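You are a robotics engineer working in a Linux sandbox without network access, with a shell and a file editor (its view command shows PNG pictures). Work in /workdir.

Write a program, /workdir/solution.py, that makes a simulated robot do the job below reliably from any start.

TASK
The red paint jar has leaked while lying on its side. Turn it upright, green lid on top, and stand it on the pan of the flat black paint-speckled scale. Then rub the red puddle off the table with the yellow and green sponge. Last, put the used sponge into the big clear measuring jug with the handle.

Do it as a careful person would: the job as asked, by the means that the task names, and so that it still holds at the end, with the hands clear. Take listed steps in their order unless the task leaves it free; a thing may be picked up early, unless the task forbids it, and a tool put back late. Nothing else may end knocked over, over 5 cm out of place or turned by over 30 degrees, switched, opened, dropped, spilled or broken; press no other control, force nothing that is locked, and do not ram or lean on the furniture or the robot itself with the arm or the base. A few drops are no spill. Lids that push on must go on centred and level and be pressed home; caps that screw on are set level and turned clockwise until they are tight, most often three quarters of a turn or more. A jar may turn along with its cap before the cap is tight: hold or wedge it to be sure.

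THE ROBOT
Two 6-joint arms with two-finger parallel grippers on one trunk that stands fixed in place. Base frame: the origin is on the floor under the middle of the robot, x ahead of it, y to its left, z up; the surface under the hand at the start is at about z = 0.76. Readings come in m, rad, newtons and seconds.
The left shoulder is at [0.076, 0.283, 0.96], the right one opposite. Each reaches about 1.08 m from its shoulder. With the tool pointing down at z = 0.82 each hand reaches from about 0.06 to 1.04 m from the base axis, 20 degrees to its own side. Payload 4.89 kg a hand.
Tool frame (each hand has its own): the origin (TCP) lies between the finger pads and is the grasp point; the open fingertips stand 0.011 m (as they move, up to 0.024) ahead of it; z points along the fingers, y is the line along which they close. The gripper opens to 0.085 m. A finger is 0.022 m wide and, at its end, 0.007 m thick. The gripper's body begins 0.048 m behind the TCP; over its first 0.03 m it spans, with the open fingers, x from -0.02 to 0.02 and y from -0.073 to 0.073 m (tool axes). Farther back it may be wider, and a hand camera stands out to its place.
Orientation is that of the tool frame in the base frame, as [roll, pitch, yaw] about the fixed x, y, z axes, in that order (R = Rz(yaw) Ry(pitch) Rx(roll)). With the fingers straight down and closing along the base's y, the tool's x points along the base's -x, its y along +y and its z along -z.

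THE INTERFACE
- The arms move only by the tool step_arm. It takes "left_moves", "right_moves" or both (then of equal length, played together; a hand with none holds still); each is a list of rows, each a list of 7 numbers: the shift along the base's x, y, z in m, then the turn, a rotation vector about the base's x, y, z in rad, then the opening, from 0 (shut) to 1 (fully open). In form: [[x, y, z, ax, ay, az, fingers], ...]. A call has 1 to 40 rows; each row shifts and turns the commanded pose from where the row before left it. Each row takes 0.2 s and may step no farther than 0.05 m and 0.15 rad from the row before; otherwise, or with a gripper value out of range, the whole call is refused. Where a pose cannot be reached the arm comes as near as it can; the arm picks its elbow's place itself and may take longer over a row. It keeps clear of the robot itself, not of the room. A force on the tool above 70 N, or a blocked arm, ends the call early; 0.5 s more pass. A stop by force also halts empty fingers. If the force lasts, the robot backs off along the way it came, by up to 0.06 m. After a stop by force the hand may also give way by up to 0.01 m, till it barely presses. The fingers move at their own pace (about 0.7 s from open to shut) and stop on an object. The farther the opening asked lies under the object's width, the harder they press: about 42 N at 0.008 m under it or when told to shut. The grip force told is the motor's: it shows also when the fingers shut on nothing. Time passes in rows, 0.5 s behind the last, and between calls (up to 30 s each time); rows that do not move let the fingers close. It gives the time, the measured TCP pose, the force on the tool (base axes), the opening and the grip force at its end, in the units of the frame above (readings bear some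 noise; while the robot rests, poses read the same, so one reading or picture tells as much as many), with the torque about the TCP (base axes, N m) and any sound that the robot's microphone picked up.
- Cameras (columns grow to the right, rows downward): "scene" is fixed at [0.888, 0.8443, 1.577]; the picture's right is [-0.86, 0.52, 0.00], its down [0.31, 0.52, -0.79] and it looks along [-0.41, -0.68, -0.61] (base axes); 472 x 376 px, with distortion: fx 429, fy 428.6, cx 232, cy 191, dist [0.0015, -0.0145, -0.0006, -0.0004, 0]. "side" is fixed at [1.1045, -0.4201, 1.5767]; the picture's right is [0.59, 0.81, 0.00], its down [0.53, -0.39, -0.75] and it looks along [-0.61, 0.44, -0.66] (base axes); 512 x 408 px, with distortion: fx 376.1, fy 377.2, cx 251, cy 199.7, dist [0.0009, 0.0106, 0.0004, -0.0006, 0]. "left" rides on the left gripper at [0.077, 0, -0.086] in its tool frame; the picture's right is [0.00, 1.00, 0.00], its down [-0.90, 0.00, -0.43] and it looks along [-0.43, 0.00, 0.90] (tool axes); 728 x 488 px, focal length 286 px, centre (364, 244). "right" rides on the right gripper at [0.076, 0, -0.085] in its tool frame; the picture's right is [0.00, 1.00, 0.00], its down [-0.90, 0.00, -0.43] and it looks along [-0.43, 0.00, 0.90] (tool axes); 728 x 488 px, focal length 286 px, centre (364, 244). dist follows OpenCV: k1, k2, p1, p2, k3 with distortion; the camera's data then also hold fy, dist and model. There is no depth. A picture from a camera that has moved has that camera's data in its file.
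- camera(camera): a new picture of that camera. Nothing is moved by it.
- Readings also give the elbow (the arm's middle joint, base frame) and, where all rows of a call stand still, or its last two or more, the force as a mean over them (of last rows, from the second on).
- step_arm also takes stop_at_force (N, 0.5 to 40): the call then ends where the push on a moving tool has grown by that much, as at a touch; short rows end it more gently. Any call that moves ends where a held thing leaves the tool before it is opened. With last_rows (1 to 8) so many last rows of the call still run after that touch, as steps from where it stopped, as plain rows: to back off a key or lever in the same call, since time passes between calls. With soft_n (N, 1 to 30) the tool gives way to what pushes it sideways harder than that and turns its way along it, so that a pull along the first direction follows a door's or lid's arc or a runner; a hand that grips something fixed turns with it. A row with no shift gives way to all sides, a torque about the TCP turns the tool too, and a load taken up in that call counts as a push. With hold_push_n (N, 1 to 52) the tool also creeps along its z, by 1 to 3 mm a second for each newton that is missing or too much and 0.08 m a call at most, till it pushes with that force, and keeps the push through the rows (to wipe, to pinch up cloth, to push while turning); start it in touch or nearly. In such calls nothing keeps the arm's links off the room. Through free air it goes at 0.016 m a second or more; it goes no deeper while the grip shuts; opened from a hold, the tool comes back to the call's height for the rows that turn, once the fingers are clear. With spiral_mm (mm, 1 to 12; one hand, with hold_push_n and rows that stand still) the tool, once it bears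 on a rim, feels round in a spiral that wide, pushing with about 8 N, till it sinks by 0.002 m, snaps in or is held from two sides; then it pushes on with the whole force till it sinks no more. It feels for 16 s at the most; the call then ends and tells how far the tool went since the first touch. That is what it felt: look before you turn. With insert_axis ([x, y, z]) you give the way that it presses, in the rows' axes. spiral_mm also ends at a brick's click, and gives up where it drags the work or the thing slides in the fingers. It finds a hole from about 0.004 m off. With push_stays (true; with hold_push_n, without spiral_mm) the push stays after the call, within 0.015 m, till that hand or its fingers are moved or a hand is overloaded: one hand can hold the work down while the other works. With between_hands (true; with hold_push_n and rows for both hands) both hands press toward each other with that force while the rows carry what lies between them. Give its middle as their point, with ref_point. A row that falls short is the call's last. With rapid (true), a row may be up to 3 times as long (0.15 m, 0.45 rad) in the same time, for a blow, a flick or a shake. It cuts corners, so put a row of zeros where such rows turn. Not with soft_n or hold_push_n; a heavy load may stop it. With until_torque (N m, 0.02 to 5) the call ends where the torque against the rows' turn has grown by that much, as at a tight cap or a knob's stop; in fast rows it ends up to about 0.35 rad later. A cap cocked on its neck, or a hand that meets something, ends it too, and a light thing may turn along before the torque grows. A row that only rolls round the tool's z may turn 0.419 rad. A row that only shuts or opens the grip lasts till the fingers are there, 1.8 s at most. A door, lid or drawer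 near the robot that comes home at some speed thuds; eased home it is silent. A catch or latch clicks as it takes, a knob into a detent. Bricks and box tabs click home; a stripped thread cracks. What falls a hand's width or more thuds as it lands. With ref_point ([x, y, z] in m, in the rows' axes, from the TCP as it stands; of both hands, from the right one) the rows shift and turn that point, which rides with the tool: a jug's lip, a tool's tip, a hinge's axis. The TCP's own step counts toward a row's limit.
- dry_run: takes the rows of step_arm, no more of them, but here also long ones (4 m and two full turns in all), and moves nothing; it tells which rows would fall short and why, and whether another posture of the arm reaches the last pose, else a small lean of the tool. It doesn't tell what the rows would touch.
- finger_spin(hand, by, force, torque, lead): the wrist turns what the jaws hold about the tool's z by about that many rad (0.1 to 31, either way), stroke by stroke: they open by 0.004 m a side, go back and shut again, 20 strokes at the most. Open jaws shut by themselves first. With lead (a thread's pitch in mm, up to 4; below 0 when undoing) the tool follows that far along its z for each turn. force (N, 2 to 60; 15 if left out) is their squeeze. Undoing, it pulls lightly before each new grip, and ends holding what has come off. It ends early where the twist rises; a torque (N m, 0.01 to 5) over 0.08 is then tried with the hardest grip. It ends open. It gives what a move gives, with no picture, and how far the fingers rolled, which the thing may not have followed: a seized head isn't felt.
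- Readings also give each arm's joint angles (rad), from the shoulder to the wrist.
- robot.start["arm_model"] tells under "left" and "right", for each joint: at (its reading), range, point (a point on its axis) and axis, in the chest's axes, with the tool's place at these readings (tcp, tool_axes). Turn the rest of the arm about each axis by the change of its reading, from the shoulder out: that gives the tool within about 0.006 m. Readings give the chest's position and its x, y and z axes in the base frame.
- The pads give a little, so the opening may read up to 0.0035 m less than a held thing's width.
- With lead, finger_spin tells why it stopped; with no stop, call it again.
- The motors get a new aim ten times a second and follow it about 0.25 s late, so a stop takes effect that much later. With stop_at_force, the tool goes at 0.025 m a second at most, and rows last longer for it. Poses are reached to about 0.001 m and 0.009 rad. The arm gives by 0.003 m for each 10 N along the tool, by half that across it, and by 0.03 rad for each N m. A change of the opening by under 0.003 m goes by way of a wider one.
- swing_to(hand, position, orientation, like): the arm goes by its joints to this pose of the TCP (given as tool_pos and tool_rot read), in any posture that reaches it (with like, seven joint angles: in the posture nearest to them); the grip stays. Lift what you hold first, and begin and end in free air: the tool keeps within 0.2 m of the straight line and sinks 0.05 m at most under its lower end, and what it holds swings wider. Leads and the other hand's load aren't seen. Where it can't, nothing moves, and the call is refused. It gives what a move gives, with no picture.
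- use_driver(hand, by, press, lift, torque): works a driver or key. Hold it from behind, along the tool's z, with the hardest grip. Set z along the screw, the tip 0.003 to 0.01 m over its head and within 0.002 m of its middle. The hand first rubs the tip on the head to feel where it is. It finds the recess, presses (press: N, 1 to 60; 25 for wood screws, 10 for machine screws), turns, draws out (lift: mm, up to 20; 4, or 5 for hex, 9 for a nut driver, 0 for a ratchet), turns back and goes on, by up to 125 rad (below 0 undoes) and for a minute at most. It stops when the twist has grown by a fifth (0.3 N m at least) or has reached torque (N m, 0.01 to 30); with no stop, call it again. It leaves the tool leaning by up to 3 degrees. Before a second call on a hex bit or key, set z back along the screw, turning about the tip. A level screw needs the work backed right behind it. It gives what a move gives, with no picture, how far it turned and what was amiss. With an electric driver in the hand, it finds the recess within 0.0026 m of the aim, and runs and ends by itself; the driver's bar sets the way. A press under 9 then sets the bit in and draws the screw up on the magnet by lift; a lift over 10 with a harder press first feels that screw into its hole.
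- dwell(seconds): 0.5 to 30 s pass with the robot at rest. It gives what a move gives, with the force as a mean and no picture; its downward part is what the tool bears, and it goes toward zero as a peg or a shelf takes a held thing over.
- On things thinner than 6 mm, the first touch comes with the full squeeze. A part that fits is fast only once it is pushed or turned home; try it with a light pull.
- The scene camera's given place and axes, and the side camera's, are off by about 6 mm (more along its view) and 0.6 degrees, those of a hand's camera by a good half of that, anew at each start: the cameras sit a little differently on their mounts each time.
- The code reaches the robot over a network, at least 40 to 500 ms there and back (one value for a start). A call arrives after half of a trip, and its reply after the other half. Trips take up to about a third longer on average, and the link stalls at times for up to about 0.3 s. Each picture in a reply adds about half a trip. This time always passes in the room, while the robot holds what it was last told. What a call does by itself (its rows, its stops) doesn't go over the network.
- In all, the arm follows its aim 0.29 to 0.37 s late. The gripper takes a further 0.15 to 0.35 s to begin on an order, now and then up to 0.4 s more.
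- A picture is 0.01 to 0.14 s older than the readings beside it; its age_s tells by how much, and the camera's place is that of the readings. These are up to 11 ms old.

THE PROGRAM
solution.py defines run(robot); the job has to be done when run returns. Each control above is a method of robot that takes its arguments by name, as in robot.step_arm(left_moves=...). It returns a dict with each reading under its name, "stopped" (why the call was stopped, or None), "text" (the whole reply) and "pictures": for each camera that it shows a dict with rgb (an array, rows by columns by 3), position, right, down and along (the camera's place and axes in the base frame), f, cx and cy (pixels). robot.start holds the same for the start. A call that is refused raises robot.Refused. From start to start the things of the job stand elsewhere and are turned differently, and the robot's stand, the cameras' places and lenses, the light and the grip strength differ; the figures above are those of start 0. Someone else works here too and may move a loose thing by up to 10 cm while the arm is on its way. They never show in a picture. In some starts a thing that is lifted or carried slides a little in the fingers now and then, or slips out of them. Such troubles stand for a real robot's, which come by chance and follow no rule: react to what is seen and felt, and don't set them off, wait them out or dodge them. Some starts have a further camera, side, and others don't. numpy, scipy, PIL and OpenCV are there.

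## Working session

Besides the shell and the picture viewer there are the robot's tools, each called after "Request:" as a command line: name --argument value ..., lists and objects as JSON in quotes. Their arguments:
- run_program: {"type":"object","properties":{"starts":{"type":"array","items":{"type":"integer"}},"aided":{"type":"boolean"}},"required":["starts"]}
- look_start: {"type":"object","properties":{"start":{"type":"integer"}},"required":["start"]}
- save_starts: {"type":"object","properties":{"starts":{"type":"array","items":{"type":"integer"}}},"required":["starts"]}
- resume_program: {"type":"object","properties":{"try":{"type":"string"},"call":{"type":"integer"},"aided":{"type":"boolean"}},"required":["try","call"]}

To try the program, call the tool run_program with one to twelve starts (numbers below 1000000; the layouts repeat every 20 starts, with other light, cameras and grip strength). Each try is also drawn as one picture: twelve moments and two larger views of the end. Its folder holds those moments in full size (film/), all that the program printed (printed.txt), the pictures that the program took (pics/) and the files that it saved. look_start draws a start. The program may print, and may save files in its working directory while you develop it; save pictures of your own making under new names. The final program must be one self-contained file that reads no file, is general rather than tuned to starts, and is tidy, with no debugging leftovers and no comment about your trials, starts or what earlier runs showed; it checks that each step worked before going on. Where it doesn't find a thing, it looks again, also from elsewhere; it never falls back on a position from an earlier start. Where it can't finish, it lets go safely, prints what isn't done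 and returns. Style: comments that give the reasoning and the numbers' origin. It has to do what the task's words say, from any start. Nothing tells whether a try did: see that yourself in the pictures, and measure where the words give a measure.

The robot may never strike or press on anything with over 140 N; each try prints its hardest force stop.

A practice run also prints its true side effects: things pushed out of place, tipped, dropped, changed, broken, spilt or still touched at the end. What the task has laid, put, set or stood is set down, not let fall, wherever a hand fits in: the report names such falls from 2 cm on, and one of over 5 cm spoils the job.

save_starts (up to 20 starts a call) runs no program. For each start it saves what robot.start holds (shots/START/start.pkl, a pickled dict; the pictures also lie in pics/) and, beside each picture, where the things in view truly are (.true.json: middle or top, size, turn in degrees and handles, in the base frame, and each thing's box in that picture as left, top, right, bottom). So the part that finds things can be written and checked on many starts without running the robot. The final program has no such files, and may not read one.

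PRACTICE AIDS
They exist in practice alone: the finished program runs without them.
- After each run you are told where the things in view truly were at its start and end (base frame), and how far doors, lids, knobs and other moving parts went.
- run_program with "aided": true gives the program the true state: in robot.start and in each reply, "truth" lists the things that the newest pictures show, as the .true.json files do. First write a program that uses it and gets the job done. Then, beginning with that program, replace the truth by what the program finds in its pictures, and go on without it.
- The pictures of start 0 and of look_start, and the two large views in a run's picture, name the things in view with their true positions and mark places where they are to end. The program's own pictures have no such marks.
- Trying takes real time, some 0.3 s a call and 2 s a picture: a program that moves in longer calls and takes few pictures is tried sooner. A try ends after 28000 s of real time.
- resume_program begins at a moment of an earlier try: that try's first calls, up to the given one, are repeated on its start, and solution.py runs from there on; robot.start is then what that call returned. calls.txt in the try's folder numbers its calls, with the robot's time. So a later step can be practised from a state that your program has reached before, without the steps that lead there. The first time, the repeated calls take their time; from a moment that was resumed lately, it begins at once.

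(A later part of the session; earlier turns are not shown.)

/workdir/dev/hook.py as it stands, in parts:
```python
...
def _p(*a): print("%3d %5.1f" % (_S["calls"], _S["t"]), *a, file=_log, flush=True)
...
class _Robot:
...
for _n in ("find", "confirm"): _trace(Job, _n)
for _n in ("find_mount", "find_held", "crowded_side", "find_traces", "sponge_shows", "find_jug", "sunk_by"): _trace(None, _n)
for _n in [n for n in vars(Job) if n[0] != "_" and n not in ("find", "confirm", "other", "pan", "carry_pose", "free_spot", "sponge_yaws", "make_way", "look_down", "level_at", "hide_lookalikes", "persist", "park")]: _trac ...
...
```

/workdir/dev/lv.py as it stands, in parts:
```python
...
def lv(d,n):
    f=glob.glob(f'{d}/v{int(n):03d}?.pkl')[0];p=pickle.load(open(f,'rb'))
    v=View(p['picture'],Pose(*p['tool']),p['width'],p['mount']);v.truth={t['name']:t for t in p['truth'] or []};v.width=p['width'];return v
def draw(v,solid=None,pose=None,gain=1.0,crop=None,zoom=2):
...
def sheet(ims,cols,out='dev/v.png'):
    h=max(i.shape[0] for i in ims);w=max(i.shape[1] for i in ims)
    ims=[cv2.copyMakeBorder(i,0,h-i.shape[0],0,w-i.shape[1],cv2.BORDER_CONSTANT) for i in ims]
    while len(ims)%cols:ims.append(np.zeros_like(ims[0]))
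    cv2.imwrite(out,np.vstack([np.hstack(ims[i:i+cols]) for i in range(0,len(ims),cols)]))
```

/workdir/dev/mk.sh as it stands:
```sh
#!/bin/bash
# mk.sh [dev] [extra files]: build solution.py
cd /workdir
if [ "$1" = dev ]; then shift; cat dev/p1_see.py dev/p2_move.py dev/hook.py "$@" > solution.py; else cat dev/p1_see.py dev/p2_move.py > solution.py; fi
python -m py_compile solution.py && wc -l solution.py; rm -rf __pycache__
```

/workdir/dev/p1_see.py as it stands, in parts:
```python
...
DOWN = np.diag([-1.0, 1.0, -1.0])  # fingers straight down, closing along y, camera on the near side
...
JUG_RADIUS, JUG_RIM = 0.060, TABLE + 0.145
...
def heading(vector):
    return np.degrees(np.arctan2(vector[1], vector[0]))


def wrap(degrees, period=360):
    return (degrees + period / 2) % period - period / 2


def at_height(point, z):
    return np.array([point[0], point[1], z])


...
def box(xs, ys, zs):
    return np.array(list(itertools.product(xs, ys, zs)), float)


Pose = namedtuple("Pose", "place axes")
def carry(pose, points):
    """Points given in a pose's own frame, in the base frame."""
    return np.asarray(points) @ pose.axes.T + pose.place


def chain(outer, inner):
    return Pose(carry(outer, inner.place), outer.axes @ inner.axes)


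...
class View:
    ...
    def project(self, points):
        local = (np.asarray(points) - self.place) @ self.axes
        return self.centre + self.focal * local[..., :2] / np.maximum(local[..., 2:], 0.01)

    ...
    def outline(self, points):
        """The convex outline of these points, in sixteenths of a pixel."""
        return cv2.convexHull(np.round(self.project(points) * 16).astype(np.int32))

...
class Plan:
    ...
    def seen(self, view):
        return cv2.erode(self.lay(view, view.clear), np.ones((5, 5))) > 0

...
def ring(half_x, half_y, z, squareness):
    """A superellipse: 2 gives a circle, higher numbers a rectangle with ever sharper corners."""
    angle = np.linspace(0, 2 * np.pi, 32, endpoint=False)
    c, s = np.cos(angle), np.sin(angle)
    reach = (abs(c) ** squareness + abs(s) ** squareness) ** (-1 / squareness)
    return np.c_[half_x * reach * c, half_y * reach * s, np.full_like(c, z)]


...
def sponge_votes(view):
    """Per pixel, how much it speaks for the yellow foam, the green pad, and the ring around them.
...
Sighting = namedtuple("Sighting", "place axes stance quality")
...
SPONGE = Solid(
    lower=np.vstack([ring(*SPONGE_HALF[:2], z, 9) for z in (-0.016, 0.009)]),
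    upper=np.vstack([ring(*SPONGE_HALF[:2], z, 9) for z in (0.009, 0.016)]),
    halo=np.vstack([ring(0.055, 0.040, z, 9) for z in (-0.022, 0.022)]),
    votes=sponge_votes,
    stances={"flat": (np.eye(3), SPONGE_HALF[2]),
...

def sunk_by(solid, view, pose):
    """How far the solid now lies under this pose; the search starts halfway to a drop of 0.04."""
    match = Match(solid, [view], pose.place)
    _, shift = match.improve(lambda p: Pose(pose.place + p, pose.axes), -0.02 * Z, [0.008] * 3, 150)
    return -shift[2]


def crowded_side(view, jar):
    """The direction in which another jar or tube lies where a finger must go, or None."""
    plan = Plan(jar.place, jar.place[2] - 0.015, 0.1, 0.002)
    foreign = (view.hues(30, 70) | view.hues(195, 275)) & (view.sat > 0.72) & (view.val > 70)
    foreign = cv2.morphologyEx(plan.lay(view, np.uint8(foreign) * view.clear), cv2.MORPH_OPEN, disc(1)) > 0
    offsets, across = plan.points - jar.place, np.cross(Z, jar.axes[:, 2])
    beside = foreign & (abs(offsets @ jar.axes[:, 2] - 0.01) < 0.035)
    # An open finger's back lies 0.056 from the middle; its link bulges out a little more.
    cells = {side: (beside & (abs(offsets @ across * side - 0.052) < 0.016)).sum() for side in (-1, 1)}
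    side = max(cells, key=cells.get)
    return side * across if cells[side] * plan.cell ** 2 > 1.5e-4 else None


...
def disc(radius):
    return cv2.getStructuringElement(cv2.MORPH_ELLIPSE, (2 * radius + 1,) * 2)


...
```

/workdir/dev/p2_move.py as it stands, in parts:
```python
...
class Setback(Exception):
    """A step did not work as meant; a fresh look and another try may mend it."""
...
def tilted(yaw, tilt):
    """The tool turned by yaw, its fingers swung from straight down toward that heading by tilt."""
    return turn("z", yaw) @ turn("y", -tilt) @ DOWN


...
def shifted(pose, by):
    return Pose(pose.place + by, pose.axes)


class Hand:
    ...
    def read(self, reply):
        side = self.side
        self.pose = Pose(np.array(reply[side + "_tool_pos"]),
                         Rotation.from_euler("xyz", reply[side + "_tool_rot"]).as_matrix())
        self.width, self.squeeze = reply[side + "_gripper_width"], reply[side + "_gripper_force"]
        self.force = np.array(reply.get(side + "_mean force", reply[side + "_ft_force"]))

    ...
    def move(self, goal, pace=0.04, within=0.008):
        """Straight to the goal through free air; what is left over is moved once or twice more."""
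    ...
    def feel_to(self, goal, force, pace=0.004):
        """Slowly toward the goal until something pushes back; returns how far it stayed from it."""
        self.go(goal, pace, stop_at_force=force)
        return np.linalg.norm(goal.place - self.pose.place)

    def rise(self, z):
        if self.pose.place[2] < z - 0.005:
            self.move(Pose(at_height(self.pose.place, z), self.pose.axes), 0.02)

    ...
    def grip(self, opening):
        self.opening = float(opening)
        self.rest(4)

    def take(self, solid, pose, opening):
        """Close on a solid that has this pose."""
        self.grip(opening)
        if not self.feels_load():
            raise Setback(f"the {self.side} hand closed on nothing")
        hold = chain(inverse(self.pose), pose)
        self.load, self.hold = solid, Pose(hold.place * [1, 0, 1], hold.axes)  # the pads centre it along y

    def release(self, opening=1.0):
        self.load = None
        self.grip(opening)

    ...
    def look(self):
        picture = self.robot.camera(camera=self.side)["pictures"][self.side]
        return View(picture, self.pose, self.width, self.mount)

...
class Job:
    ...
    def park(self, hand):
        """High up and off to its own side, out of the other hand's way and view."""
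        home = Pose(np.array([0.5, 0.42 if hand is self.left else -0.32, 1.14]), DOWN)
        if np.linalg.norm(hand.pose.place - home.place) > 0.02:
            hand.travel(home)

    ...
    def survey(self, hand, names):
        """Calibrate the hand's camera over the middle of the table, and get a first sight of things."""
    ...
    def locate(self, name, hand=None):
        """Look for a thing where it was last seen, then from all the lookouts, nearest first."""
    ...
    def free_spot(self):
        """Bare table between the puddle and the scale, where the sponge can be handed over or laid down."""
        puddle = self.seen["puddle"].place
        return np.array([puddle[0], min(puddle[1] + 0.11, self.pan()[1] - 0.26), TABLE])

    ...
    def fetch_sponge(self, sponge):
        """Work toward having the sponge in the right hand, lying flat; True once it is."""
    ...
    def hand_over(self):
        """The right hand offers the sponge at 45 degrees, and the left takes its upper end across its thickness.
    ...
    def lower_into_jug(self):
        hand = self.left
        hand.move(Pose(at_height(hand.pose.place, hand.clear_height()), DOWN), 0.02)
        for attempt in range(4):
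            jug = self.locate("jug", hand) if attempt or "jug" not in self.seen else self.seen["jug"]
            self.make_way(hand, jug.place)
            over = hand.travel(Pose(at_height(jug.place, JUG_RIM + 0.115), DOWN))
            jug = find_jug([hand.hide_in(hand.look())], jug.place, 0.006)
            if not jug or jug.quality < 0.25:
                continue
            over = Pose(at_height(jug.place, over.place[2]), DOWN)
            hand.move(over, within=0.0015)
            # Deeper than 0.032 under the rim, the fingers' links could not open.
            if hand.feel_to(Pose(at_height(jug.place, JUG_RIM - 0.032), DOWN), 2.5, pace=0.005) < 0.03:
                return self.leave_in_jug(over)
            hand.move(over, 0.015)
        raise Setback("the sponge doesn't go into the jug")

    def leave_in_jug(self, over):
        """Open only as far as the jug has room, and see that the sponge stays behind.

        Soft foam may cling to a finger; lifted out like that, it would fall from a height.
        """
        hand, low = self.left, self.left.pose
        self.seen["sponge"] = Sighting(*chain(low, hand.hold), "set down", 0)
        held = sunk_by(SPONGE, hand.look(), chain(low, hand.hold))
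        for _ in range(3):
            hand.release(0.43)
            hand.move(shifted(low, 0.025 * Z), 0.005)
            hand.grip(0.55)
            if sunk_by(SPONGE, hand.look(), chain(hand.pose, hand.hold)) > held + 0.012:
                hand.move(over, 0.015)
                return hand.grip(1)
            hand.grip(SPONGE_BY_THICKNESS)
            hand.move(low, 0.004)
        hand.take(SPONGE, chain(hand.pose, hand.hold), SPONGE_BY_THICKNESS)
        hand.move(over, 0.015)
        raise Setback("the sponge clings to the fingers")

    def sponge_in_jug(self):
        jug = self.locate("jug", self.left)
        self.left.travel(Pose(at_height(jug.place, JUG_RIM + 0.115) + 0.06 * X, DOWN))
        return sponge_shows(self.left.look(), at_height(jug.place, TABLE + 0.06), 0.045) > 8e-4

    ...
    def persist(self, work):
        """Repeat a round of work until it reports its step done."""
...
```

```bash
cd /workdir; python - <<'E'
p='dev/p1_see.py'; s=open(p).read()
a=s.index('def sunk_by('); b=s.index('def crowded_side(')
s=s[:a]+'''def sponge_under_hand(view):
    """How many pixels show the sponge where it would hang from the fingertips."""
    window = np.zeros_like(view.clear)
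    space = np.vstack([ring(0.045, 0.045, z, 2) for z in (0.02, 0.11)])
    cv2.fillConvexPoly(window, view.outline(carry(view.tool, space)), 1, shift=4)
    return (sponge_votes(view)[0] * window * view.clear).sum()


'''+s[b:]
open(p,'w').write(s)
p='dev/p2_move.py'; s=open(p).read()
a=s.index('    def leave_in_jug('); b=s.index('    def sponge_in_jug(')
s=s[:a]+'''    def leave_in_jug(self, over):
        """Open as far as the jug has room, and see that the sponge stays behind.

        Its edge may catch on a fingertip; lifted out like that, it would fall from a height.
        """
        hand, low = self.left, self.left.pose
        self.seen["sponge"] = Sighting(*chain(low, hand.hold), "set down", 0)
        for _ in range(5):
            hand.release(0.62)
            near = sponge_under_hand(hand.look())
            hand.move(shifted(low, 0.045 * Z), 0.015)
            if sponge_under_hand(hand.look()) <= 0.75 * near:  # left behind, it shrinks to 0.6 in the picture
                hand.move(over, 0.015)
                return hand.grip(1)
            hand.move(shifted(low, 0.015 * Z), 0.01)
            hand.grip(0)  # a hard pinch squeezes the edge off the fingertip
            hand.move(low, 0.005)
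        hand.take(SPONGE, chain(hand.pose, hand.hold), 0)
        hand.move(over, 0.015)
        raise Setback("the sponge clings to the fingers")

'''+s[b:]
s=s.replace('''            # Deeper than 0.032 under the rim, the fingers' links could not open.
            if hand.feel_to(Pose(at_height(jug.place, JUG_RIM - 0.032), DOWN), 2.5, pace=0.005) < 0.03:''','''            # Deeper than 0.025 under the rim, the fingers' links could not open clear of the sponge.
            if hand.feel_to(Pose(at_height(jug.place, JUG_RIM - 0.025), DOWN), 2.5, pace=0.005) < 0.02:''')
open(p,'w').write(s)
p='dev/hook.py'; s=open(p).read(); s=s.replace('"sunk_by"','"sponge_under_hand"'); open(p,'w').write(s)
E
cat > dev/x_cling.py <<'E'

def _T(h):
    v = h.look(); t = [t for t in _S["reply"]["truth"] if t["name"] == "sponge"]
    return t[0] if t else None
def run(robot):
    r = _Robot(robot); job = Job(r); h = job.left; out = []
    try:
        job.survey(job.right, ["scale", "sponge", "jar", "puddle"])
        def refetch():
            job.persist(lambda: job.fetch_sponge(job.locate("sponge", job.right)))
            job.hand_over(); job.park(job.right)
        refetch()
        spot = job.free_spot() + 0.03 * Y
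        for k in range(18):
            old = k % 2
            h.move(Pose(spot + (0.106 if old else 0.114) * Z, DOWN), 0.02); low = h.pose
            h.release(0.43 if old else 0.62); h.move(shifted(low, 0.025 * Z), 0.005 if old else 0.015)
            if old: h.grip(0.62)
            t = _T(h); tag = "o" if old else "n"
            if t["centre"][2] > 0.811:
                tag += "CLING"
                low = Pose(spot + 0.114 * Z, DOWN)
                for a in range(5):
                    h.move(shifted(low, 0.015 * Z), 0.01); h.grip(0); tag += "(%d)" % (h.width * 1000)
                    h.move(low, 0.005); h.release(0.62); h.move(shifted(low, 0.045 * Z), 0.015); t = _T(h)
                    if t["centre"][2] < 0.811: tag += "ok"; break
                else:
                    out.append(tag); break
            out.append(tag)
            c = np.array(t["centre"])
            if c[2] < 0.80:
                out.append("fell"); h.grip(1); h.rise(0.95)
                job.seen["sponge"] = Sighting(c, np.eye(3), "flat", 0); refetch(); continue
            k4 = np.array(t["corners"])[:, :2]; e = sorted([k4[1] - k4[0], k4[2] - k4[1]], key=np.linalg.norm)
            ax = tilted(wrap(heading(e[1]), 180), 0)
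            h.move(Pose(at_height(c, 0.89), ax), 0.02); h.move(Pose(at_height(c, 0.76 + 0.088), ax), 0.01)
            h.grip(0.24); h.move(shifted(h.pose, 0.02 * Z), 0.01)
    except Exception as e:
        out.append(repr(e)); _p(_tb.format_exc())
    print(" ".join(out))
E
bash dev/mk.sh dev dev/x_cling.py; rm -f runs/01[0-2]_*/v*.pkl
```

```text
1355 solution.py
```

Request:
run_program --starts '[0,1,5,7,9,12,15,17,19,49]' --aided true

```text
start 0: the program ran to its end; ended at 191 s after 140 calls; force stops 0; side effects: none; picture: runs/020_start0/film.png
truly, at the start (base frame, m): red paint jar middle [0.813, -0.088, 0.796], turned 90.0 degrees; paint scale pan top [0.568, 0.1, 0.778], turned -90.0 degrees; sponge middle [0.522, -0.084, 0.776]; measuring jug middle [0.524, 0.498, 0.832], turned -166.0 degrees; narrow flat brush middle [0.696, 0.548, 0.865], turned -40.0 degrees; wide flat brush middle [0.705, 0.598, 0.865], turned -160.0 degrees; detail brush middle [0.744, 0.565, 0.865], turned 80.0 degrees
truly, at the end (base frame, m): red paint jar middle [0.813, -0.088, 0.796], turned 90.0 degrees; paint scale pan top [0.568, 0.1, 0.778], turned -90.0 degrees; sponge middle [0.535, -0.162, 0.776]; measuring jug middle [0.524, 0.498, 0.832], turned -166.0 degrees; narrow flat brush middle [0.696, 0.548, 0.865], turned -40.0 degrees; wide flat brush middle [0.705, 0.598, 0.865], turned -160.0 degrees; paint scale middle [0.55, 0.1, 0.769], turned -90.0 degrees; detail brush middle [0.744, 0.565, 0.865], turned 80.0 degrees; paint scale tare button middle [0.464, 0.045, 0.779], slid to -0.0 (shut 0.0, open 0.002); brush pot middle [0.715, 0.57, 0.807], turned 90.0 degrees
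truly, parts that move: paint scale tare button slides from 0 (shut) to 2 (open) mm: -0 at the start, -0 to -0 on the way, -0 at the end; lemon tube lid turns from 0 (shut) to 150 (open) degrees: -0 at the start, -0 to -0 on the way, -0 at the end; clamp lamp key slides from 0 (shut) to 2 (open) mm: -0 at the start, -0 to -0 on the way, -0 at the end; ochre tube lid turns from 0 (shut) to 150 (open) degrees: -0 at the start, -0 to -0 on the way, -0 at the end; magenta tube lid turns from 0 (shut) to 150 (open) degrees: 0 at the start, 0 to 0 on the way, 0 at the end
n o n oCLING(2)ok fell GiveUp('the sponge is nowhere to be seen')

start 1: the program ran to its end; ended at 479 s after 275 calls; force stops 0; side effects: sponge is still touched; picture: runs/020_start1/film.png
truly, at the start (base frame, m): red paint jar middle [0.863, -0.089, 0.796], turned 90.0 degrees; paint scale pan top [0.618, 0.1, 0.778], turned -90.0 degrees; sponge middle [0.523, -0.152, 0.776]; measuring jug middle [0.615, 0.383, 0.832], turned -14.0 degrees; paint scale middle [0.6, 0.1, 0.769], turned -90.0 degrees; paint scale tare button middle [0.514, 0.045, 0.779], slid to -0.0 (shut 0.0, open 0.002); paint jar lid middle [0.807, -0.089, 0.796], turned 90.0 degrees
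truly, at the end (base frame, m): red paint jar middle [0.863, -0.089, 0.796], turned 90.0 degrees; paint scale pan top [0.618, 0.1, 0.778], turned -90.0 degrees; sponge middle [0.6, -0.131, 0.826]; measuring jug middle [0.615, 0.383, 0.832], turned -14.0 degrees; paint scale tare button middle [0.514, 0.045, 0.779], slid to -0.0 (shut 0.0, open 0.002); paint jar lid middle [0.807, -0.089, 0.796], turned 90.0 degrees; paint jar lid middle [0.809, -0.011, 0.796], turned 90.0 degrees; paint scale middle [0.6, 0.1, 0.769], turned -90.0 degrees; paint jar lid middle [0.81, 0.065, 0.796], turned 90.0 degrees; blue paint jar middle [0.864, -0.011, 0.796], turned 90.0 degrees; yellow paint jar middle [0.865, 0.065, 0.796], turned 90.0 degrees; lemon paint tube middle [0.851, 0.161, 0.773], turned -91.0 degrees; lamp adapter middle [0.774, -0.492, 0.782], turned 90.0 degrees; lemon tube lid middle [0.928, 0.159, 0.783], turned to -0.0 degrees (shut 0.0, open 150.0)
truly, parts that move: paint scale tare button slides from 0 (shut) to 2 (open) mm: -0 at the start, -0 to -0 on the way, -0 at the end; lemon tube lid turns from 0 (shut) to 150 (open) degrees: -0 at the start, -0 to -0 on the way, -0 at the end
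n o n o n oCLING(1)ok fell n o n o n oCLING(1)ok fell n o n o n o

start 5: the program ran to its end; ended at 406 s after 213 calls; force stops 0; side effects: sponge is still touched; picture: runs/020_start5/film.png
truly, at the start (base frame, m): red paint jar middle [0.863, -0.089, 0.796], turned 90.0 degrees; paint scale pan top [0.618, 0.1, 0.778], turned -90.0 degrees; sponge middle [0.48, -0.235, 0.776]; measuring jug middle [0.655, 0.361, 0.832], turned -90.0 degrees; paint scale middle [0.6, 0.1, 0.769], turned -90.0 degrees; paint scale tare button middle [0.514, 0.045, 0.779], slid to -0.0 (shut 0.0, open 0.002)
truly, at the end (base frame, m): red paint jar middle [0.863, -0.089, 0.796], turned 90.0 degrees; paint scale pan top [0.618, 0.1, 0.778], turned -90.0 degrees; sponge middle [0.596, -0.126, 0.826]; measuring jug middle [0.655, 0.361, 0.832], turned -90.0 degrees; paint scale tare button middle [0.514, 0.045, 0.779], slid to -0.0 (shut 0.0, open 0.002); paint jar lid middle [0.807, -0.089, 0.796], turned 90.0 degrees; paint scale middle [0.6, 0.1, 0.769], turned -90.0 degrees; paint jar lid middle [0.809, -0.011, 0.796], turned 90.0 degrees; paint jar lid middle [0.81, 0.065, 0.796], turned 90.0 degrees; blue paint jar middle [0.864, -0.011, 0.796], turned 90.0 degrees; yellow paint jar middle [0.865, 0.065, 0.796], turned 90.0 degrees; lemon paint tube middle [0.851, 0.161, 0.773], turned -91.0 degrees; lamp adapter middle [0.774, -0.492, 0.782], turned 90.0 degrees; lemon tube lid middle [0.928, 0.159, 0.783], turned to -0.0 degrees (shut 0.0, open 150.0)
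truly, parts that move: paint scale tare button slides from 0 (shut) to 2 (open) mm: -0 at the start, -0 to -0 on the way, -0 at the end; lemon tube lid turns from 0 (shut) to 150 (open) degrees: -0 at the start, -0 to -0 on the way, -0 at the end; clamp lamp key slides from 0 (shut) to 2 (open) mm: -0 at the start, -0 to -0 on the way, -0 at the end
n o n o n o n oCLING(2)ok n o n o n o n oCLING(4)ok n oCLING(2)ok

start 7: the program ran to its end; ended at 337 s after 202 calls; force stops 0; side effects: sponge is still touched; picture: runs/020_start7/film.png
truly, at the start (base frame, m): red paint jar middle [0.813, -0.139, 0.796], turned 90.0 degrees; paint scale pan top [0.568, 0.05, 0.778], turned -90.0 degrees; sponge middle [0.445, -0.151, 0.776]; measuring jug middle [0.577, 0.33, 0.832], turned 115.0 degrees; paint scale tare button middle [0.464, -0.005, 0.779], slid to -0.0 (shut 0.0, open 0.002); paint jar lid middle [0.757, -0.139, 0.796], turned 90.0 degrees; paint jar lid middle [0.759, -0.061, 0.796], turned 90.0 degrees
truly, at the end (base frame, m): red paint jar middle [0.813, -0.139, 0.796], turned 90.0 degrees; paint scale pan top [0.568, 0.05, 0.778], turned -90.0 degrees; sponge middle [0.547, -0.187, 0.826]; measuring jug middle [0.577, 0.33, 0.832], turned 115.0 degrees; paint scale tare button middle [0.464, -0.005, 0.779], slid to -0.0 (shut 0.0, open 0.002); paint jar lid middle [0.757, -0.139, 0.796], turned 90.0 degrees; paint jar lid middle [0.759, -0.061, 0.796], turned 90.0 degrees; paint scale middle [0.55, 0.05, 0.769], turned -90.0 degrees; paint jar lid middle [0.76, 0.015, 0.796], turned 90.0 degrees; blue paint jar middle [0.814, -0.061, 0.796], turned 90.0 degrees; yellow paint jar middle [0.815, 0.015, 0.796],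 turned 90.0 degrees; lamp adapter middle [0.724, -0.542, 0.782], turned 90.0 degrees; lemon paint tube middle [0.801, 0.111, 0.773], turned -91.0 degrees
truly, parts that move: paint scale tare button slides from 0 (shut) to 2 (open) mm: -0 at the start, -0 to -0 on the way, -0 at the end; lemon tube lid turns from 0 (shut) to 150 (open) degrees: -0 at the start, -0 to -0 on the way, -0 at the end
n o n o n o n o n o n oCLING(1)ok n o n o n o

start 9: the program ran to its end; ended at 646 s after 355 calls; force stops 0; side effects: none; picture: runs/020_start9/film.png
truly, at the start (base frame, m): red paint jar middle [0.863, -0.089, 0.796], turned 90.0 degrees; paint scale pan top [0.618, 0.1, 0.778], turned -90.0 degrees; sponge middle [0.52, -0.07, 0.776]; measuring jug middle [0.696, 0.447, 0.832], turned -3.0 degrees; paint scale tare button middle [0.514, 0.045, 0.779], slid to -0.0 (shut 0.0, open 0.002); paint scale middle [0.6, 0.1, 0.769], turned -90.0 degrees; paint jar lid middle [0.807, -0.089, 0.796], turned 90.0 degrees
truly, at the end (base frame, m): red paint jar middle [0.863, -0.089, 0.796], turned 90.0 degrees; paint scale pan top [0.618, 0.1, 0.778], turned -90.0 degrees; sponge middle [0.579, -0.165, 0.776]; measuring jug middle [0.696, 0.447, 0.832], turned -3.0 degrees; paint jar lid middle [0.807, -0.089, 0.796], turned 90.0 degrees; paint scale tare button middle [0.514, 0.045, 0.779], slid to -0.0 (shut 0.0, open 0.002); paint jar lid middle [0.809, -0.011, 0.796], turned 90.0 degrees; paint scale middle [0.6, 0.1, 0.769], turned -90.0 degrees; paint jar lid middle [0.81, 0.065, 0.796], turned 90.0 degrees; blue paint jar middle [0.864, -0.011, 0.796], turned 90.0 degrees; narrow flat brush middle [0.746, 0.548, 0.865], turned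 -40.0 degrees; yellow paint jar middle [0.865, 0.065, 0.796], turned 90.0 degrees; wide flat brush middle [0.755, 0.597, 0.865], turned -160.0 degrees; lamp adapter middle [0.774, -0.492, 0.782], turned 90.0 degrees; detail brush middle [0.794, 0.565, 0.865], turned 80.0 degrees
truly, parts that move: paint scale tare button slides from 0 (shut) to 2 (open) mm: -0 at the start, -0 to -0 on the way, -0 at the end; lemon tube lid turns from 0 (shut) to 150 (open) degrees: -0 at the start, -0 to -0 on the way, -0 at the end
Trying again: the hand met something on its way down to the sponge.
Trying again: the hand met something on its way down to the sponge.
Trying again: the hand met something on its way down to the sponge.
Trying again: the hand met something on its way down to the sponge.
Trying again: the hand met something on its way down to the sponge.
Trying again: the hand met something on its way down to the sponge.
Trying again: the hand met something on its way down to the sponge.
Trying again: the hand met something on its way down to the sponge.
Trying again: the hand met something on its way down to the sponge.
Trying again: the hand met something on its way down to the sponge.
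n o n o n o n o n o n o n o n oCLING(0)ok fell GiveUp('too many tries failed')

start 12: the program ran to its end; ended at 480 s after 241 calls; force stops 0; side effects: sponge is still touched; picture: runs/020_start12/film.png
truly, at the start (base frame, m): red paint jar middle [0.863, -0.089, 0.796], turned 90.0 degrees; paint scale pan top [0.618, 0.1, 0.778], turned -90.0 degrees; sponge middle [0.615, -0.139, 0.776]; measuring jug middle [0.62, 0.342, 0.832], turned -24.0 degrees
truly, at the end (base frame, m): red paint jar middle [0.863, -0.089, 0.796], turned 90.0 degrees; paint scale pan top [0.618, 0.1, 0.778], turned -90.0 degrees; sponge middle [0.6, -0.13, 0.826]; measuring jug middle [0.62, 0.342, 0.832], turned -24.0 degrees; paint scale tare button middle [0.514, 0.045, 0.779], slid to -0.0 (shut 0.0, open 0.002); paint jar lid middle [0.807, -0.089, 0.796], turned 90.0 degrees; paint jar lid middle [0.809, -0.011, 0.796], turned 90.0 degrees; paint scale middle [0.6, 0.1, 0.769], turned -90.0 degrees; paint jar lid middle [0.81, 0.065, 0.796], turned 90.0 degrees; blue paint jar middle [0.864, -0.011, 0.796], turned 90.0 degrees; yellow paint jar middle [0.865, 0.065, 0.796], turned 90.0 degrees; lemon paint tube middle [0.851, 0.161, 0.773], turned -91.0 degrees; lamp adapter middle [0.774, -0.492, 0.782], turned 90.0 degrees; lemon tube lid middle [0.928, 0.159, 0.783], turned to -0.0 degrees (shut 0.0, open 150.0)
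truly, parts that move: paint scale tare button slides from 0 (shut) to 2 (open) mm: -0 at the start, -0 to -0 on the way, -0 at the end; lemon tube lid turns from 0 (shut) to 150 (open) degrees: -0 at the start, -0 to -0 on the way, -0 at the end
n oCLING(1)ok fell n o n o n o n oCLING(0)ok n o n o n o n o

start 15: the program ran to its end; ended at 450 s after 234 calls; force stops 0; side effects: sponge is still touched; picture: runs/020_start15/film.png
truly, at the start (base frame, m): red paint jar middle [0.863, -0.089, 0.796], turned 90.0 degrees; paint scale pan top [0.618, 0.1, 0.778], turned -90.0 degrees; sponge middle [0.519, -0.142, 0.776]; measuring jug middle [0.542, 0.516, 0.832], turned 169.0 degrees; narrow flat brush middle [0.746, 0.548, 0.865], turned -40.0 degrees; paint scale middle [0.6, 0.1, 0.769], turned -90.0 degrees; wide flat brush middle [0.755, 0.597, 0.865], turned -160.0 degrees; detail brush middle [0.794, 0.565, 0.865], turned 80.0 degrees; paint scale tare button middle [0.514, 0.045, 0.779], slid to -0.0 (shut 0.0, open 0.002)
truly, at the end (base frame, m): red paint jar middle [0.863, -0.089, 0.796], turned 90.0 degrees; paint scale pan top [0.618, 0.1, 0.778], turned -90.0 degrees; sponge middle [0.6, -0.131, 0.827]; measuring jug middle [0.542, 0.516, 0.832], turned 169.0 degrees; paint scale tare button middle [0.514, 0.045, 0.779], slid to -0.0 (shut 0.0, open 0.002); paint jar lid middle [0.807, -0.089, 0.796], turned 90.0 degrees; paint jar lid middle [0.809, -0.011, 0.796], turned 90.0 degrees; paint scale middle [0.6, 0.1, 0.769], turned -90.0 degrees; paint jar lid middle [0.81, 0.065, 0.796], turned 90.0 degrees; blue paint jar middle [0.864, -0.011, 0.796], turned 90.0 degrees; yellow paint jar middle [0.865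, 0.065, 0.796], turned 90.0 degrees; lemon paint tube middle [0.851, 0.161, 0.773], turned -91.0 degrees; lamp adapter middle [0.774, -0.492, 0.782], turned 90.0 degrees; lemon tube lid middle [0.928, 0.159, 0.783], turned to -0.0 degrees (shut 0.0, open 150.0)
truly, parts that move: paint scale tare button slides from 0 (shut) to 2 (open) mm: -0 at the start, -0 to -0 on the way, -0 at the end; lemon tube lid turns from 0 (shut) to 150 (open) degrees: -0 at the start, -0 to -0 on the way, -0 at the end
n o n o n o n o n oCLING(0)ok fell n o n o n o n o

start 17: the program ran to its end; ended at 400 s after 195 calls; force stops 0; side effects: sponge is still touched; picture: runs/020_start17/film.png
truly, at the start (base frame, m): red paint jar middle [0.813, -0.089, 0.796], turned 90.0 degrees; paint scale pan top [0.568, 0.1, 0.778], turned -90.0 degrees; sponge middle [0.432, -0.327, 0.776]; measuring jug middle [0.462, 0.487, 0.832], turned 162.0 degrees; paint scale middle [0.55, 0.1, 0.769], turned -90.0 degrees; paint scale tare button middle [0.464, 0.045, 0.779], slid to -0.0 (shut 0.0, open 0.002); paint jar lid middle [0.757, -0.089, 0.796], turned 90.0 degrees
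truly, at the end (base frame, m): red paint jar middle [0.813, -0.089, 0.796], turned 90.0 degrees; paint scale pan top [0.568, 0.1, 0.778], turned -90.0 degrees; sponge middle [0.551, -0.135, 0.826]; measuring jug middle [0.462, 0.487, 0.832], turned 162.0 degrees; paint jar lid middle [0.757, -0.089, 0.796], turned 90.0 degrees; paint scale tare button middle [0.464, 0.045, 0.779], slid to -0.0 (shut 0.0, open 0.002); paint jar lid middle [0.759, -0.011, 0.796], turned 90.0 degrees; paint scale middle [0.55, 0.1, 0.769], turned -90.0 degrees; paint jar lid middle [0.76, 0.065, 0.796], turned 90.0 degrees; blue paint jar middle [0.814, -0.011, 0.796], turned 90.0 degrees; yellow paint jar middle [0.815, 0.065, 0.796], turned 90.0 degrees; lamp adapter middle [0.724, -0.492, 0.782], turned 90.0 degrees; lemon paint tube middle [0.801, 0.161, 0.773], turned -91.0 degrees; lemon tube lid middle [0.878, 0.159, 0.783], turned to -0.0 degrees (shut 0.0, open 150.0)
truly, parts that move: paint scale tare button slides from 0 (shut) to 2 (open) mm: -0 at the start, -0 to -0 on the way, -0 at the end; lemon tube lid turns from 0 (shut) to 150 (open) degrees: -0 at the start, -0 to -0 on the way, -0 at the end; clamp lamp key slides from 0 (shut) to 2 (open) mm: -0 at the start, -0 to -0 on the way, -0 at the end
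n o n o n o n o n o n o n o n o n o

start 19: the program ran to its end; ended at 389 s after 235 calls; force stops 0; side effects: sponge is still touched; picture: runs/020_start19/film.png
truly, at the start (base frame, m): red paint jar middle [0.863, -0.089, 0.796], turned 90.0 degrees; paint scale pan top [0.618, 0.1, 0.778], turned -90.0 degrees; sponge middle [0.47, -0.22, 0.776]; measuring jug middle [0.571, 0.32, 0.832], turned -45.0 degrees; paint scale middle [0.6, 0.1, 0.769], turned -90.0 degrees; paint scale tare button middle [0.514, 0.045, 0.779], slid to -0.0 (shut 0.0, open 0.002)
truly, at the end (base frame, m): red paint jar middle [0.863, -0.089, 0.796], turned 90.0 degrees; paint scale pan top [0.618, 0.1, 0.778], turned -90.0 degrees; sponge middle [0.605, -0.133, 0.826]; measuring jug middle [0.571, 0.32, 0.832], turned -45.0 degrees; paint jar lid middle [0.807, -0.089, 0.796], turned 90.0 degrees; paint scale tare button middle [0.514, 0.045, 0.779], slid to -0.0 (shut 0.0, open 0.002); paint jar lid middle [0.809, -0.011, 0.796], turned 90.0 degrees; paint scale middle [0.6, 0.1, 0.769], turned -90.0 degrees; paint jar lid middle [0.81, 0.065, 0.796], turned 90.0 degrees; blue paint jar middle [0.864, -0.011, 0.796], turned 90.0 degrees; yellow paint jar middle [0.865, 0.065, 0.796], turned 90.0 degrees; lemon paint tube middle [0.851, 0.161, 0.773], turned -91.0 degrees; lamp adapter middle [0.774, -0.492, 0.782], turned 90.0 degrees; lemon tube lid middle [0.928, 0.159, 0.783], turned to -0.0 degrees (shut 0.0, open 150.0)
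truly, parts that move: paint scale tare button slides from 0 (shut) to 2 (open) mm: -0 at the start, -0 to -0 on the way, -0 at the end; lemon tube lid turns from 0 (shut) to 150 (open) degrees: -0 at the start, -0 to -0 on the way, -0 at the end; clamp lamp key slides from 0 (shut) to 2 (open) mm: -0 at the start, -0 to -0 on the way, -0 at the end
n o n o n oCLING(1)ok fell n o n o n o n o n o n o

start 49: the program ran to its end; ended at 404 s after 247 calls; force stops 0; side effects: sponge is still touched; picture: runs/020_start49/film.png
truly, at the start (base frame, m): red paint jar middle [0.863, -0.089, 0.796], turned 90.0 degrees; paint scale pan top [0.618, 0.1, 0.778], turned -90.0 degrees; sponge middle [0.52, -0.07, 0.776]; measuring jug middle [0.696, 0.447, 0.832], turned -3.0 degrees; paint scale tare button middle [0.514, 0.045, 0.779], slid to -0.0 (shut 0.0, open 0.002)
truly, at the end (base frame, m): red paint jar middle [0.863, -0.089, 0.796], turned 90.0 degrees; paint scale pan top [0.618, 0.1, 0.778], turned -90.0 degrees; sponge middle [0.602, -0.133, 0.825]; measuring jug middle [0.696, 0.447, 0.832], turned -3.0 degrees; paint jar lid middle [0.807, -0.089, 0.796], turned 90.0 degrees; paint scale tare button middle [0.514, 0.045, 0.779], slid to -0.0 (shut 0.0, open 0.002); paint jar lid middle [0.809, -0.011, 0.796], turned 90.0 degrees; paint scale middle [0.6, 0.1, 0.769], turned -90.0 degrees; paint jar lid middle [0.81, 0.065, 0.796], turned 90.0 degrees; blue paint jar middle [0.864, -0.011, 0.796], turned 90.0 degrees; yellow paint jar middle [0.865, 0.065, 0.796], turned 90.0 degrees; lemon paint tube middle [0.851, 0.161, 0.773], turned -91.0 degrees; lamp adapter middle [0.774, -0.492, 0.782], turned 90.0 degrees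; lemon tube lid middle [0.928, 0.159, 0.783], turned to -0.0 degrees (shut 0.0, open 150.0)
truly, parts that move: paint scale tare button slides from 0 (shut) to 2 (open) mm: -0 at the start, -0 to -0 on the way, -0 at the end; lemon tube lid turns from 0 (shut) to 150 (open) degrees: -0 at the start, -0 to -0 on the way, -0 at the end
n o n oCLING(0)ok n oCLING(1)ok fell n o n o n oCLING(1)ok n o n o n o
```

```bash
cd /workdir; grep -n "find sponge\|confirm\|SETBACK" runs/020_start0/trace.txt | tail -14 | cut -c1-120; grep -n -B12 -m1 "SETBACK" runs/020_start9/trace.txt | cut -c1-200; grep -n "look v\|TRUTH sponge" runs/020_start0/trace.txt | sed -n 12,24p; for s in 1 12 15 19 49; do grep "find sponge" runs/020_start$s/trace.txt | cut -c1-100 | tail -n +3; done
```

```text
17: 10  14.9 = find sponge flat [ 0.523 -0.083  0.776] x83 z-180 q0.81
25: 16  29.8 = find sponge flat [ 0.52  -0.083  0.776] x81 z-180 q0.78
31: 21  35.9 = confirm sponge flat [ 0.52  -0.085  0.776] x84 z-180 q0.88
107: 90 153.8 = find sponge None
112: 96 158.1 = find sponge None
117:102 163.6 = find sponge None
122:108 169.9 = find sponge None
127:114 175.0 = find sponge None
132:120 181.0 = find sponge None
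140:129 186.2 = find sponge None
148:137 190.4 SETBACK the right arm can't reach there
152:140 190.4 SETBACK the right arm can't reach there
206-188 375.2   look v027r
207-190 378.2     r 5 [ 0.608 -0.104  1.01 ] F [ 0.   0.7 -0. ] w 0.0846 0.1   
208-191 378.2   look v028r
209-191 378.2 = find sponge flipped [ 0.604 -0.135  0.776] x127 z-143 q0.52
210-191 378.2 > fetch_sponge
211-192 378.2 > take_sponge
212-194 383.4     r 10 [ 0.604 -0.135  0.965] F [ 0.2 -0.  -0.3] w 0.0846 0.1   
213-195 385.6     r 6 [ 0.603 -0.135  0.837] F [ 0.4 -0.1 -0.5] w 0.0846 0.0   
214-196 385.6   look v029r
215-196 385.6 = confirm sponge flipped [ 0.595 -0.153  0.776] x150 z-120 q0.48
216-197 388.6     r 6 [ 0.596 -0.152  0.814] F [ 0.2 -0.2  0. ] w 0.0846 0.0   
217-198 391.0     r 9 [ 0.596 -0.153  0.798] F [ 0.5 -0.2  2.9] w 0.085 1.2 {'stop_at_force': 4} stopped in row 8 (right hand): the force on the tool changed by as much as was asked; the  
218:198 391.0 SETBACK the hand met something on its way down to the sponge
53: 39  72.7   look v009r
61: 47  86.2 TRUTH sponge [0.547, -0.136, 0.807] None None
62: 47  86.2   look v010l
71: 56 100.6 TRUTH sponge [0.55, -0.136, 0.807] None None
72: 56 100.6   look v011l
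80: 64 112.5   look v012l
89: 73 127.2 TRUTH sponge [0.552, -0.137, 0.83] None None
90: 73 127.2   look v013l
96: 79 140.6 TRUTH sponge [0.535, -0.162, 0.776] None None
97: 79 140.6   look v014l
104: 87 152.0   look v015r
106: 90 153.8   look v016r
109: 93 156.0   look v017r
106 185.7 = find sponge flipped [ 0.603 -0.14   0.776] x97 z-173 q0.79
197 341.1 = find sponge flipped [ 0.6   -0.124  0.776] x96 z-174 q0.84
 72 141.1 = find sponge flipped [ 0.602 -0.121  0.776] x90 z180 q0.84
140 264.8 = find sponge flipped [ 0.601 -0.139  0.776] x92 z-178 q0.73
106 176.1 = find sponge flipped [ 0.618 -0.136  0.776] x102 z-168 q0.91
112 182.8 = find sponge flipped [ 0.603 -0.14   0.776] x94 z-176 q0.74
```

```bash
cd /workdir; python - <<'E'
import sys,re; sys.path.insert(0,'dev')
from lv import *
ims=[]
for d,ns in (('runs/020_start0',(15,16,17)),('runs/020_start9',(27,28,29))):
    for n in ns:
        v=lv(d,n); t=v.truth.get('sponge'); c=np.array(t['centre']) if t else np.array([0.535,-0.162,0.776]); 
        ims.append(draw(v,zoom=2,crop=(c,120)))
        p=np.int32(v.project(c+0.016*Z)); print(d,n,c,v.rgb[max(p[1]-4,0):p[1]+4,p[0]-4:p[0]+4].reshape(-1,3).mean(0))
sheet(ims,3)
E
```

```text
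runs/020_start0 15 [ 0.535 -0.162  0.776] [254.594 252.109 234.312]
runs/020_start0 16 [ 0.535 -0.162  0.776] [254.609 251.953 235.031]
runs/020_start0 17 [ 0.535 -0.162  0.776] [254.516 254.688 239.625]
runs/020_start9 27 [ 0.579 -0.164  0.776] [254.672 254.734 246.359]
runs/020_start9 28 [ 0.579 -0.164  0.776] [247.969 247.234 236.   ]
runs/020_start9 29 [ 0.579 -0.164  0.776] [254.703 254.734 247.938]
```

View /workdir/dev/v.png

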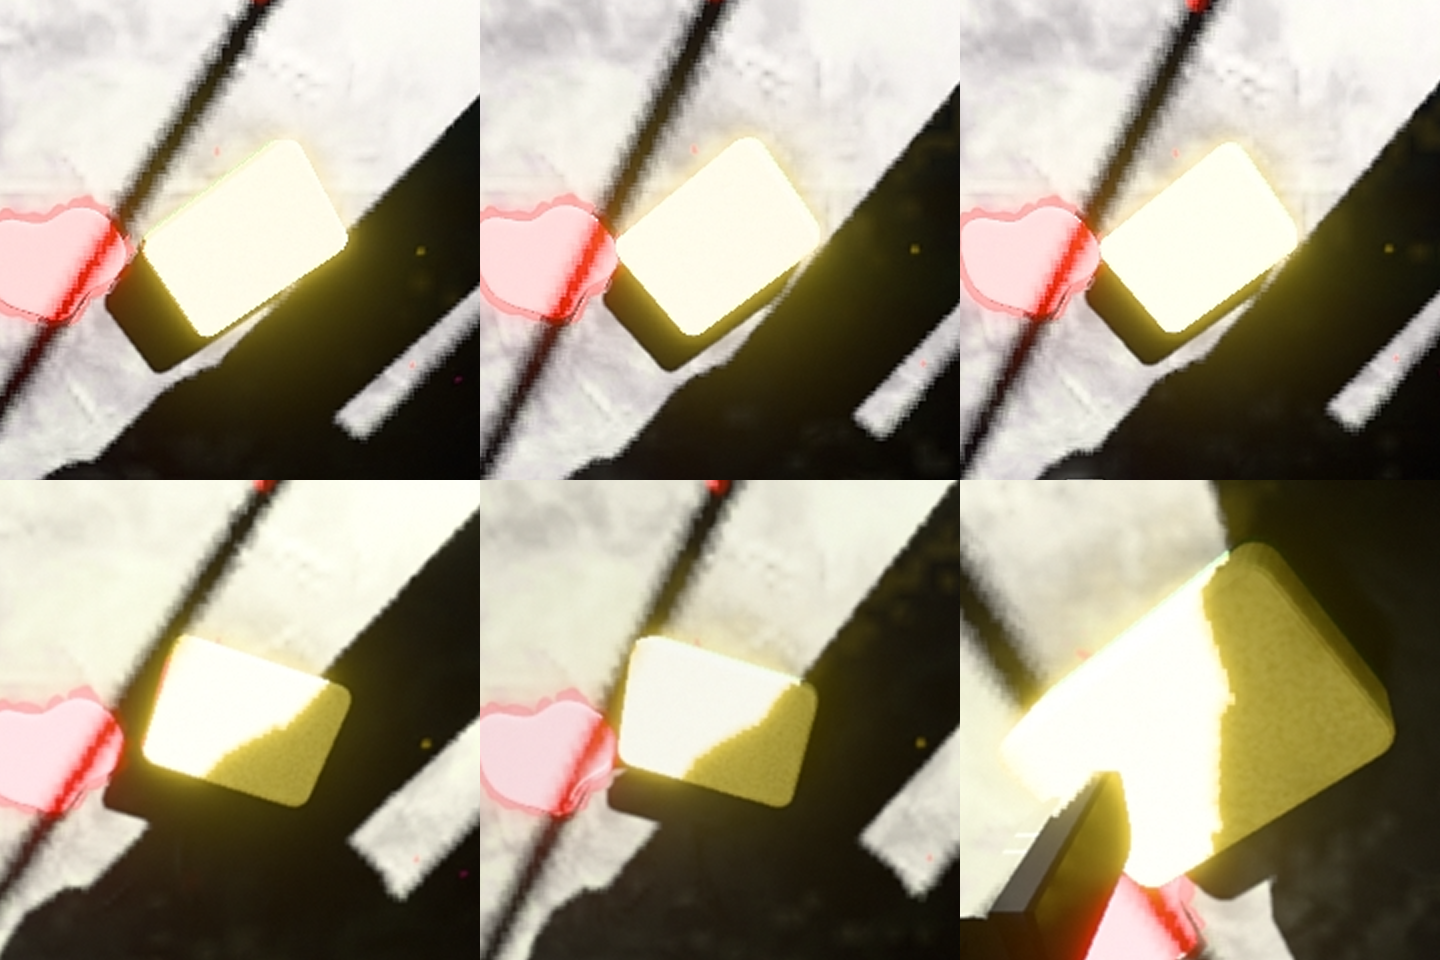

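```bash
cd /workdir; cat > dev/t_glare.py <<'E'
import sys,re; sys.path.insert(0,'dev')
from lv import *
from scipy import ndimage
def glare(view):
    level = cv2.blur(np.minimum(view.r, view.g), (3, 3))
    burnt = cv2.morphologyEx(np.uint8(level > max(level.max() - 4, 235)), cv2.MORPH_OPEN, disc(2))
    n, labels = cv2.connectedComponents(burnt)
    band = np.int32(cv2.dilate(np.float32(labels), disc(4))) * (burnt == 0)
    y = np.minimum(view.r, view.g) - view.b
    glow = np.bincount(band.ravel(), y.ravel(), n) / np.maximum(np.bincount(band.ravel(), minlength=n), 1)
    return labels, glow, np.bincount(labels.ravel())
pos=[];neg=[]
for d in sorted(glob.glob('runs/015_start*'))+['runs/020_start0','runs/020_start9','runs/020_start1','runs/020_start49']:
    T=None
    for f in sorted(glob.glob(d+'/v*.pkl'))[:36]:
        v=lv(d,f[-8:-5]); T=v.truth.get('sponge',T)
        lab,glow,area=glare(v)
        for i in np.nonzero(area>150)[0][1:]:
            yy,xx=np.nonzero((lab==i))
            w=np.zeros_like(v.clear)
            if T: cv2.fillConvexPoly(w,v.outline(np.array(T['centre'])+box((-.045,.045),(-.045,.045),(-.04,.04))),1,shift=4)
            (pos if w[yy,xx].mean()>.8 else neg).append((round(glow[i]),int(area[i]),d[5:].replace('_start','/')+'/'+f[-8:-4]))
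print('pos',len(pos),sorted(pos)[::max(len(pos)//25,1)])
print('neg',len(neg),sorted(neg)[::-1][:12])
E
python dev/t_glare.py
```

```text
pos 138 [(-2, 860, '015/33/017r'), (3, 211, '015/25/012l'), (6, 1334, '015/23/005r'), (10, 670, '015/48/022r'), (12, 374, '015/23/026r'), (13, 226, '015/31/030r'), (14, 326, '020/1/014l'), (16, 159, '015/16/004l'), (16, 1404, '020/1/011l'), (17, 1231, '015/18/028r'), (19, 614, '020/49/008r'), (20, 215, '015/62/027r'), (21, 193, '020/49/007r'), (21, 561, '015/14/003l'), (22, 166, '020/0/011l'), (23, 3156, '020/9/016l'), (24, 424, '020/1/032r'), (24, 3017, '015/18/028r'), (27, 433, '015/48/021r'), (29, 178, '015/16/023r'), (33, 809, '020/49/021r'), (36, 1882, '015/16/032r'), (39, 4458, '020/0/019r'), (42, 1130, '015/31/022r'), (51, 1401, '020/1/031r'), (56, 8581, '020/0/014l'), (59, 828, '020/1/017r'), (65, 2794, '020/49/020r')]
neg 2718 [(48, 158, '020/49/007r'), (41, 43007, '020/49/021r'), (41, 195, '015/23/027r'), (35, 11904, '020/49/018r'), (35, 1247, '015/16/032r'), (35, 404, '015/16/032r'), (34, 3307, '015/16/032r'), (34, 720, '015/16/027r'), (33, 4799, '020/0/026r'), (33, 2963, '015/16/032r'), (33, 326, '015/16/024r'), (32, 646, '015/16/032r')]
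```

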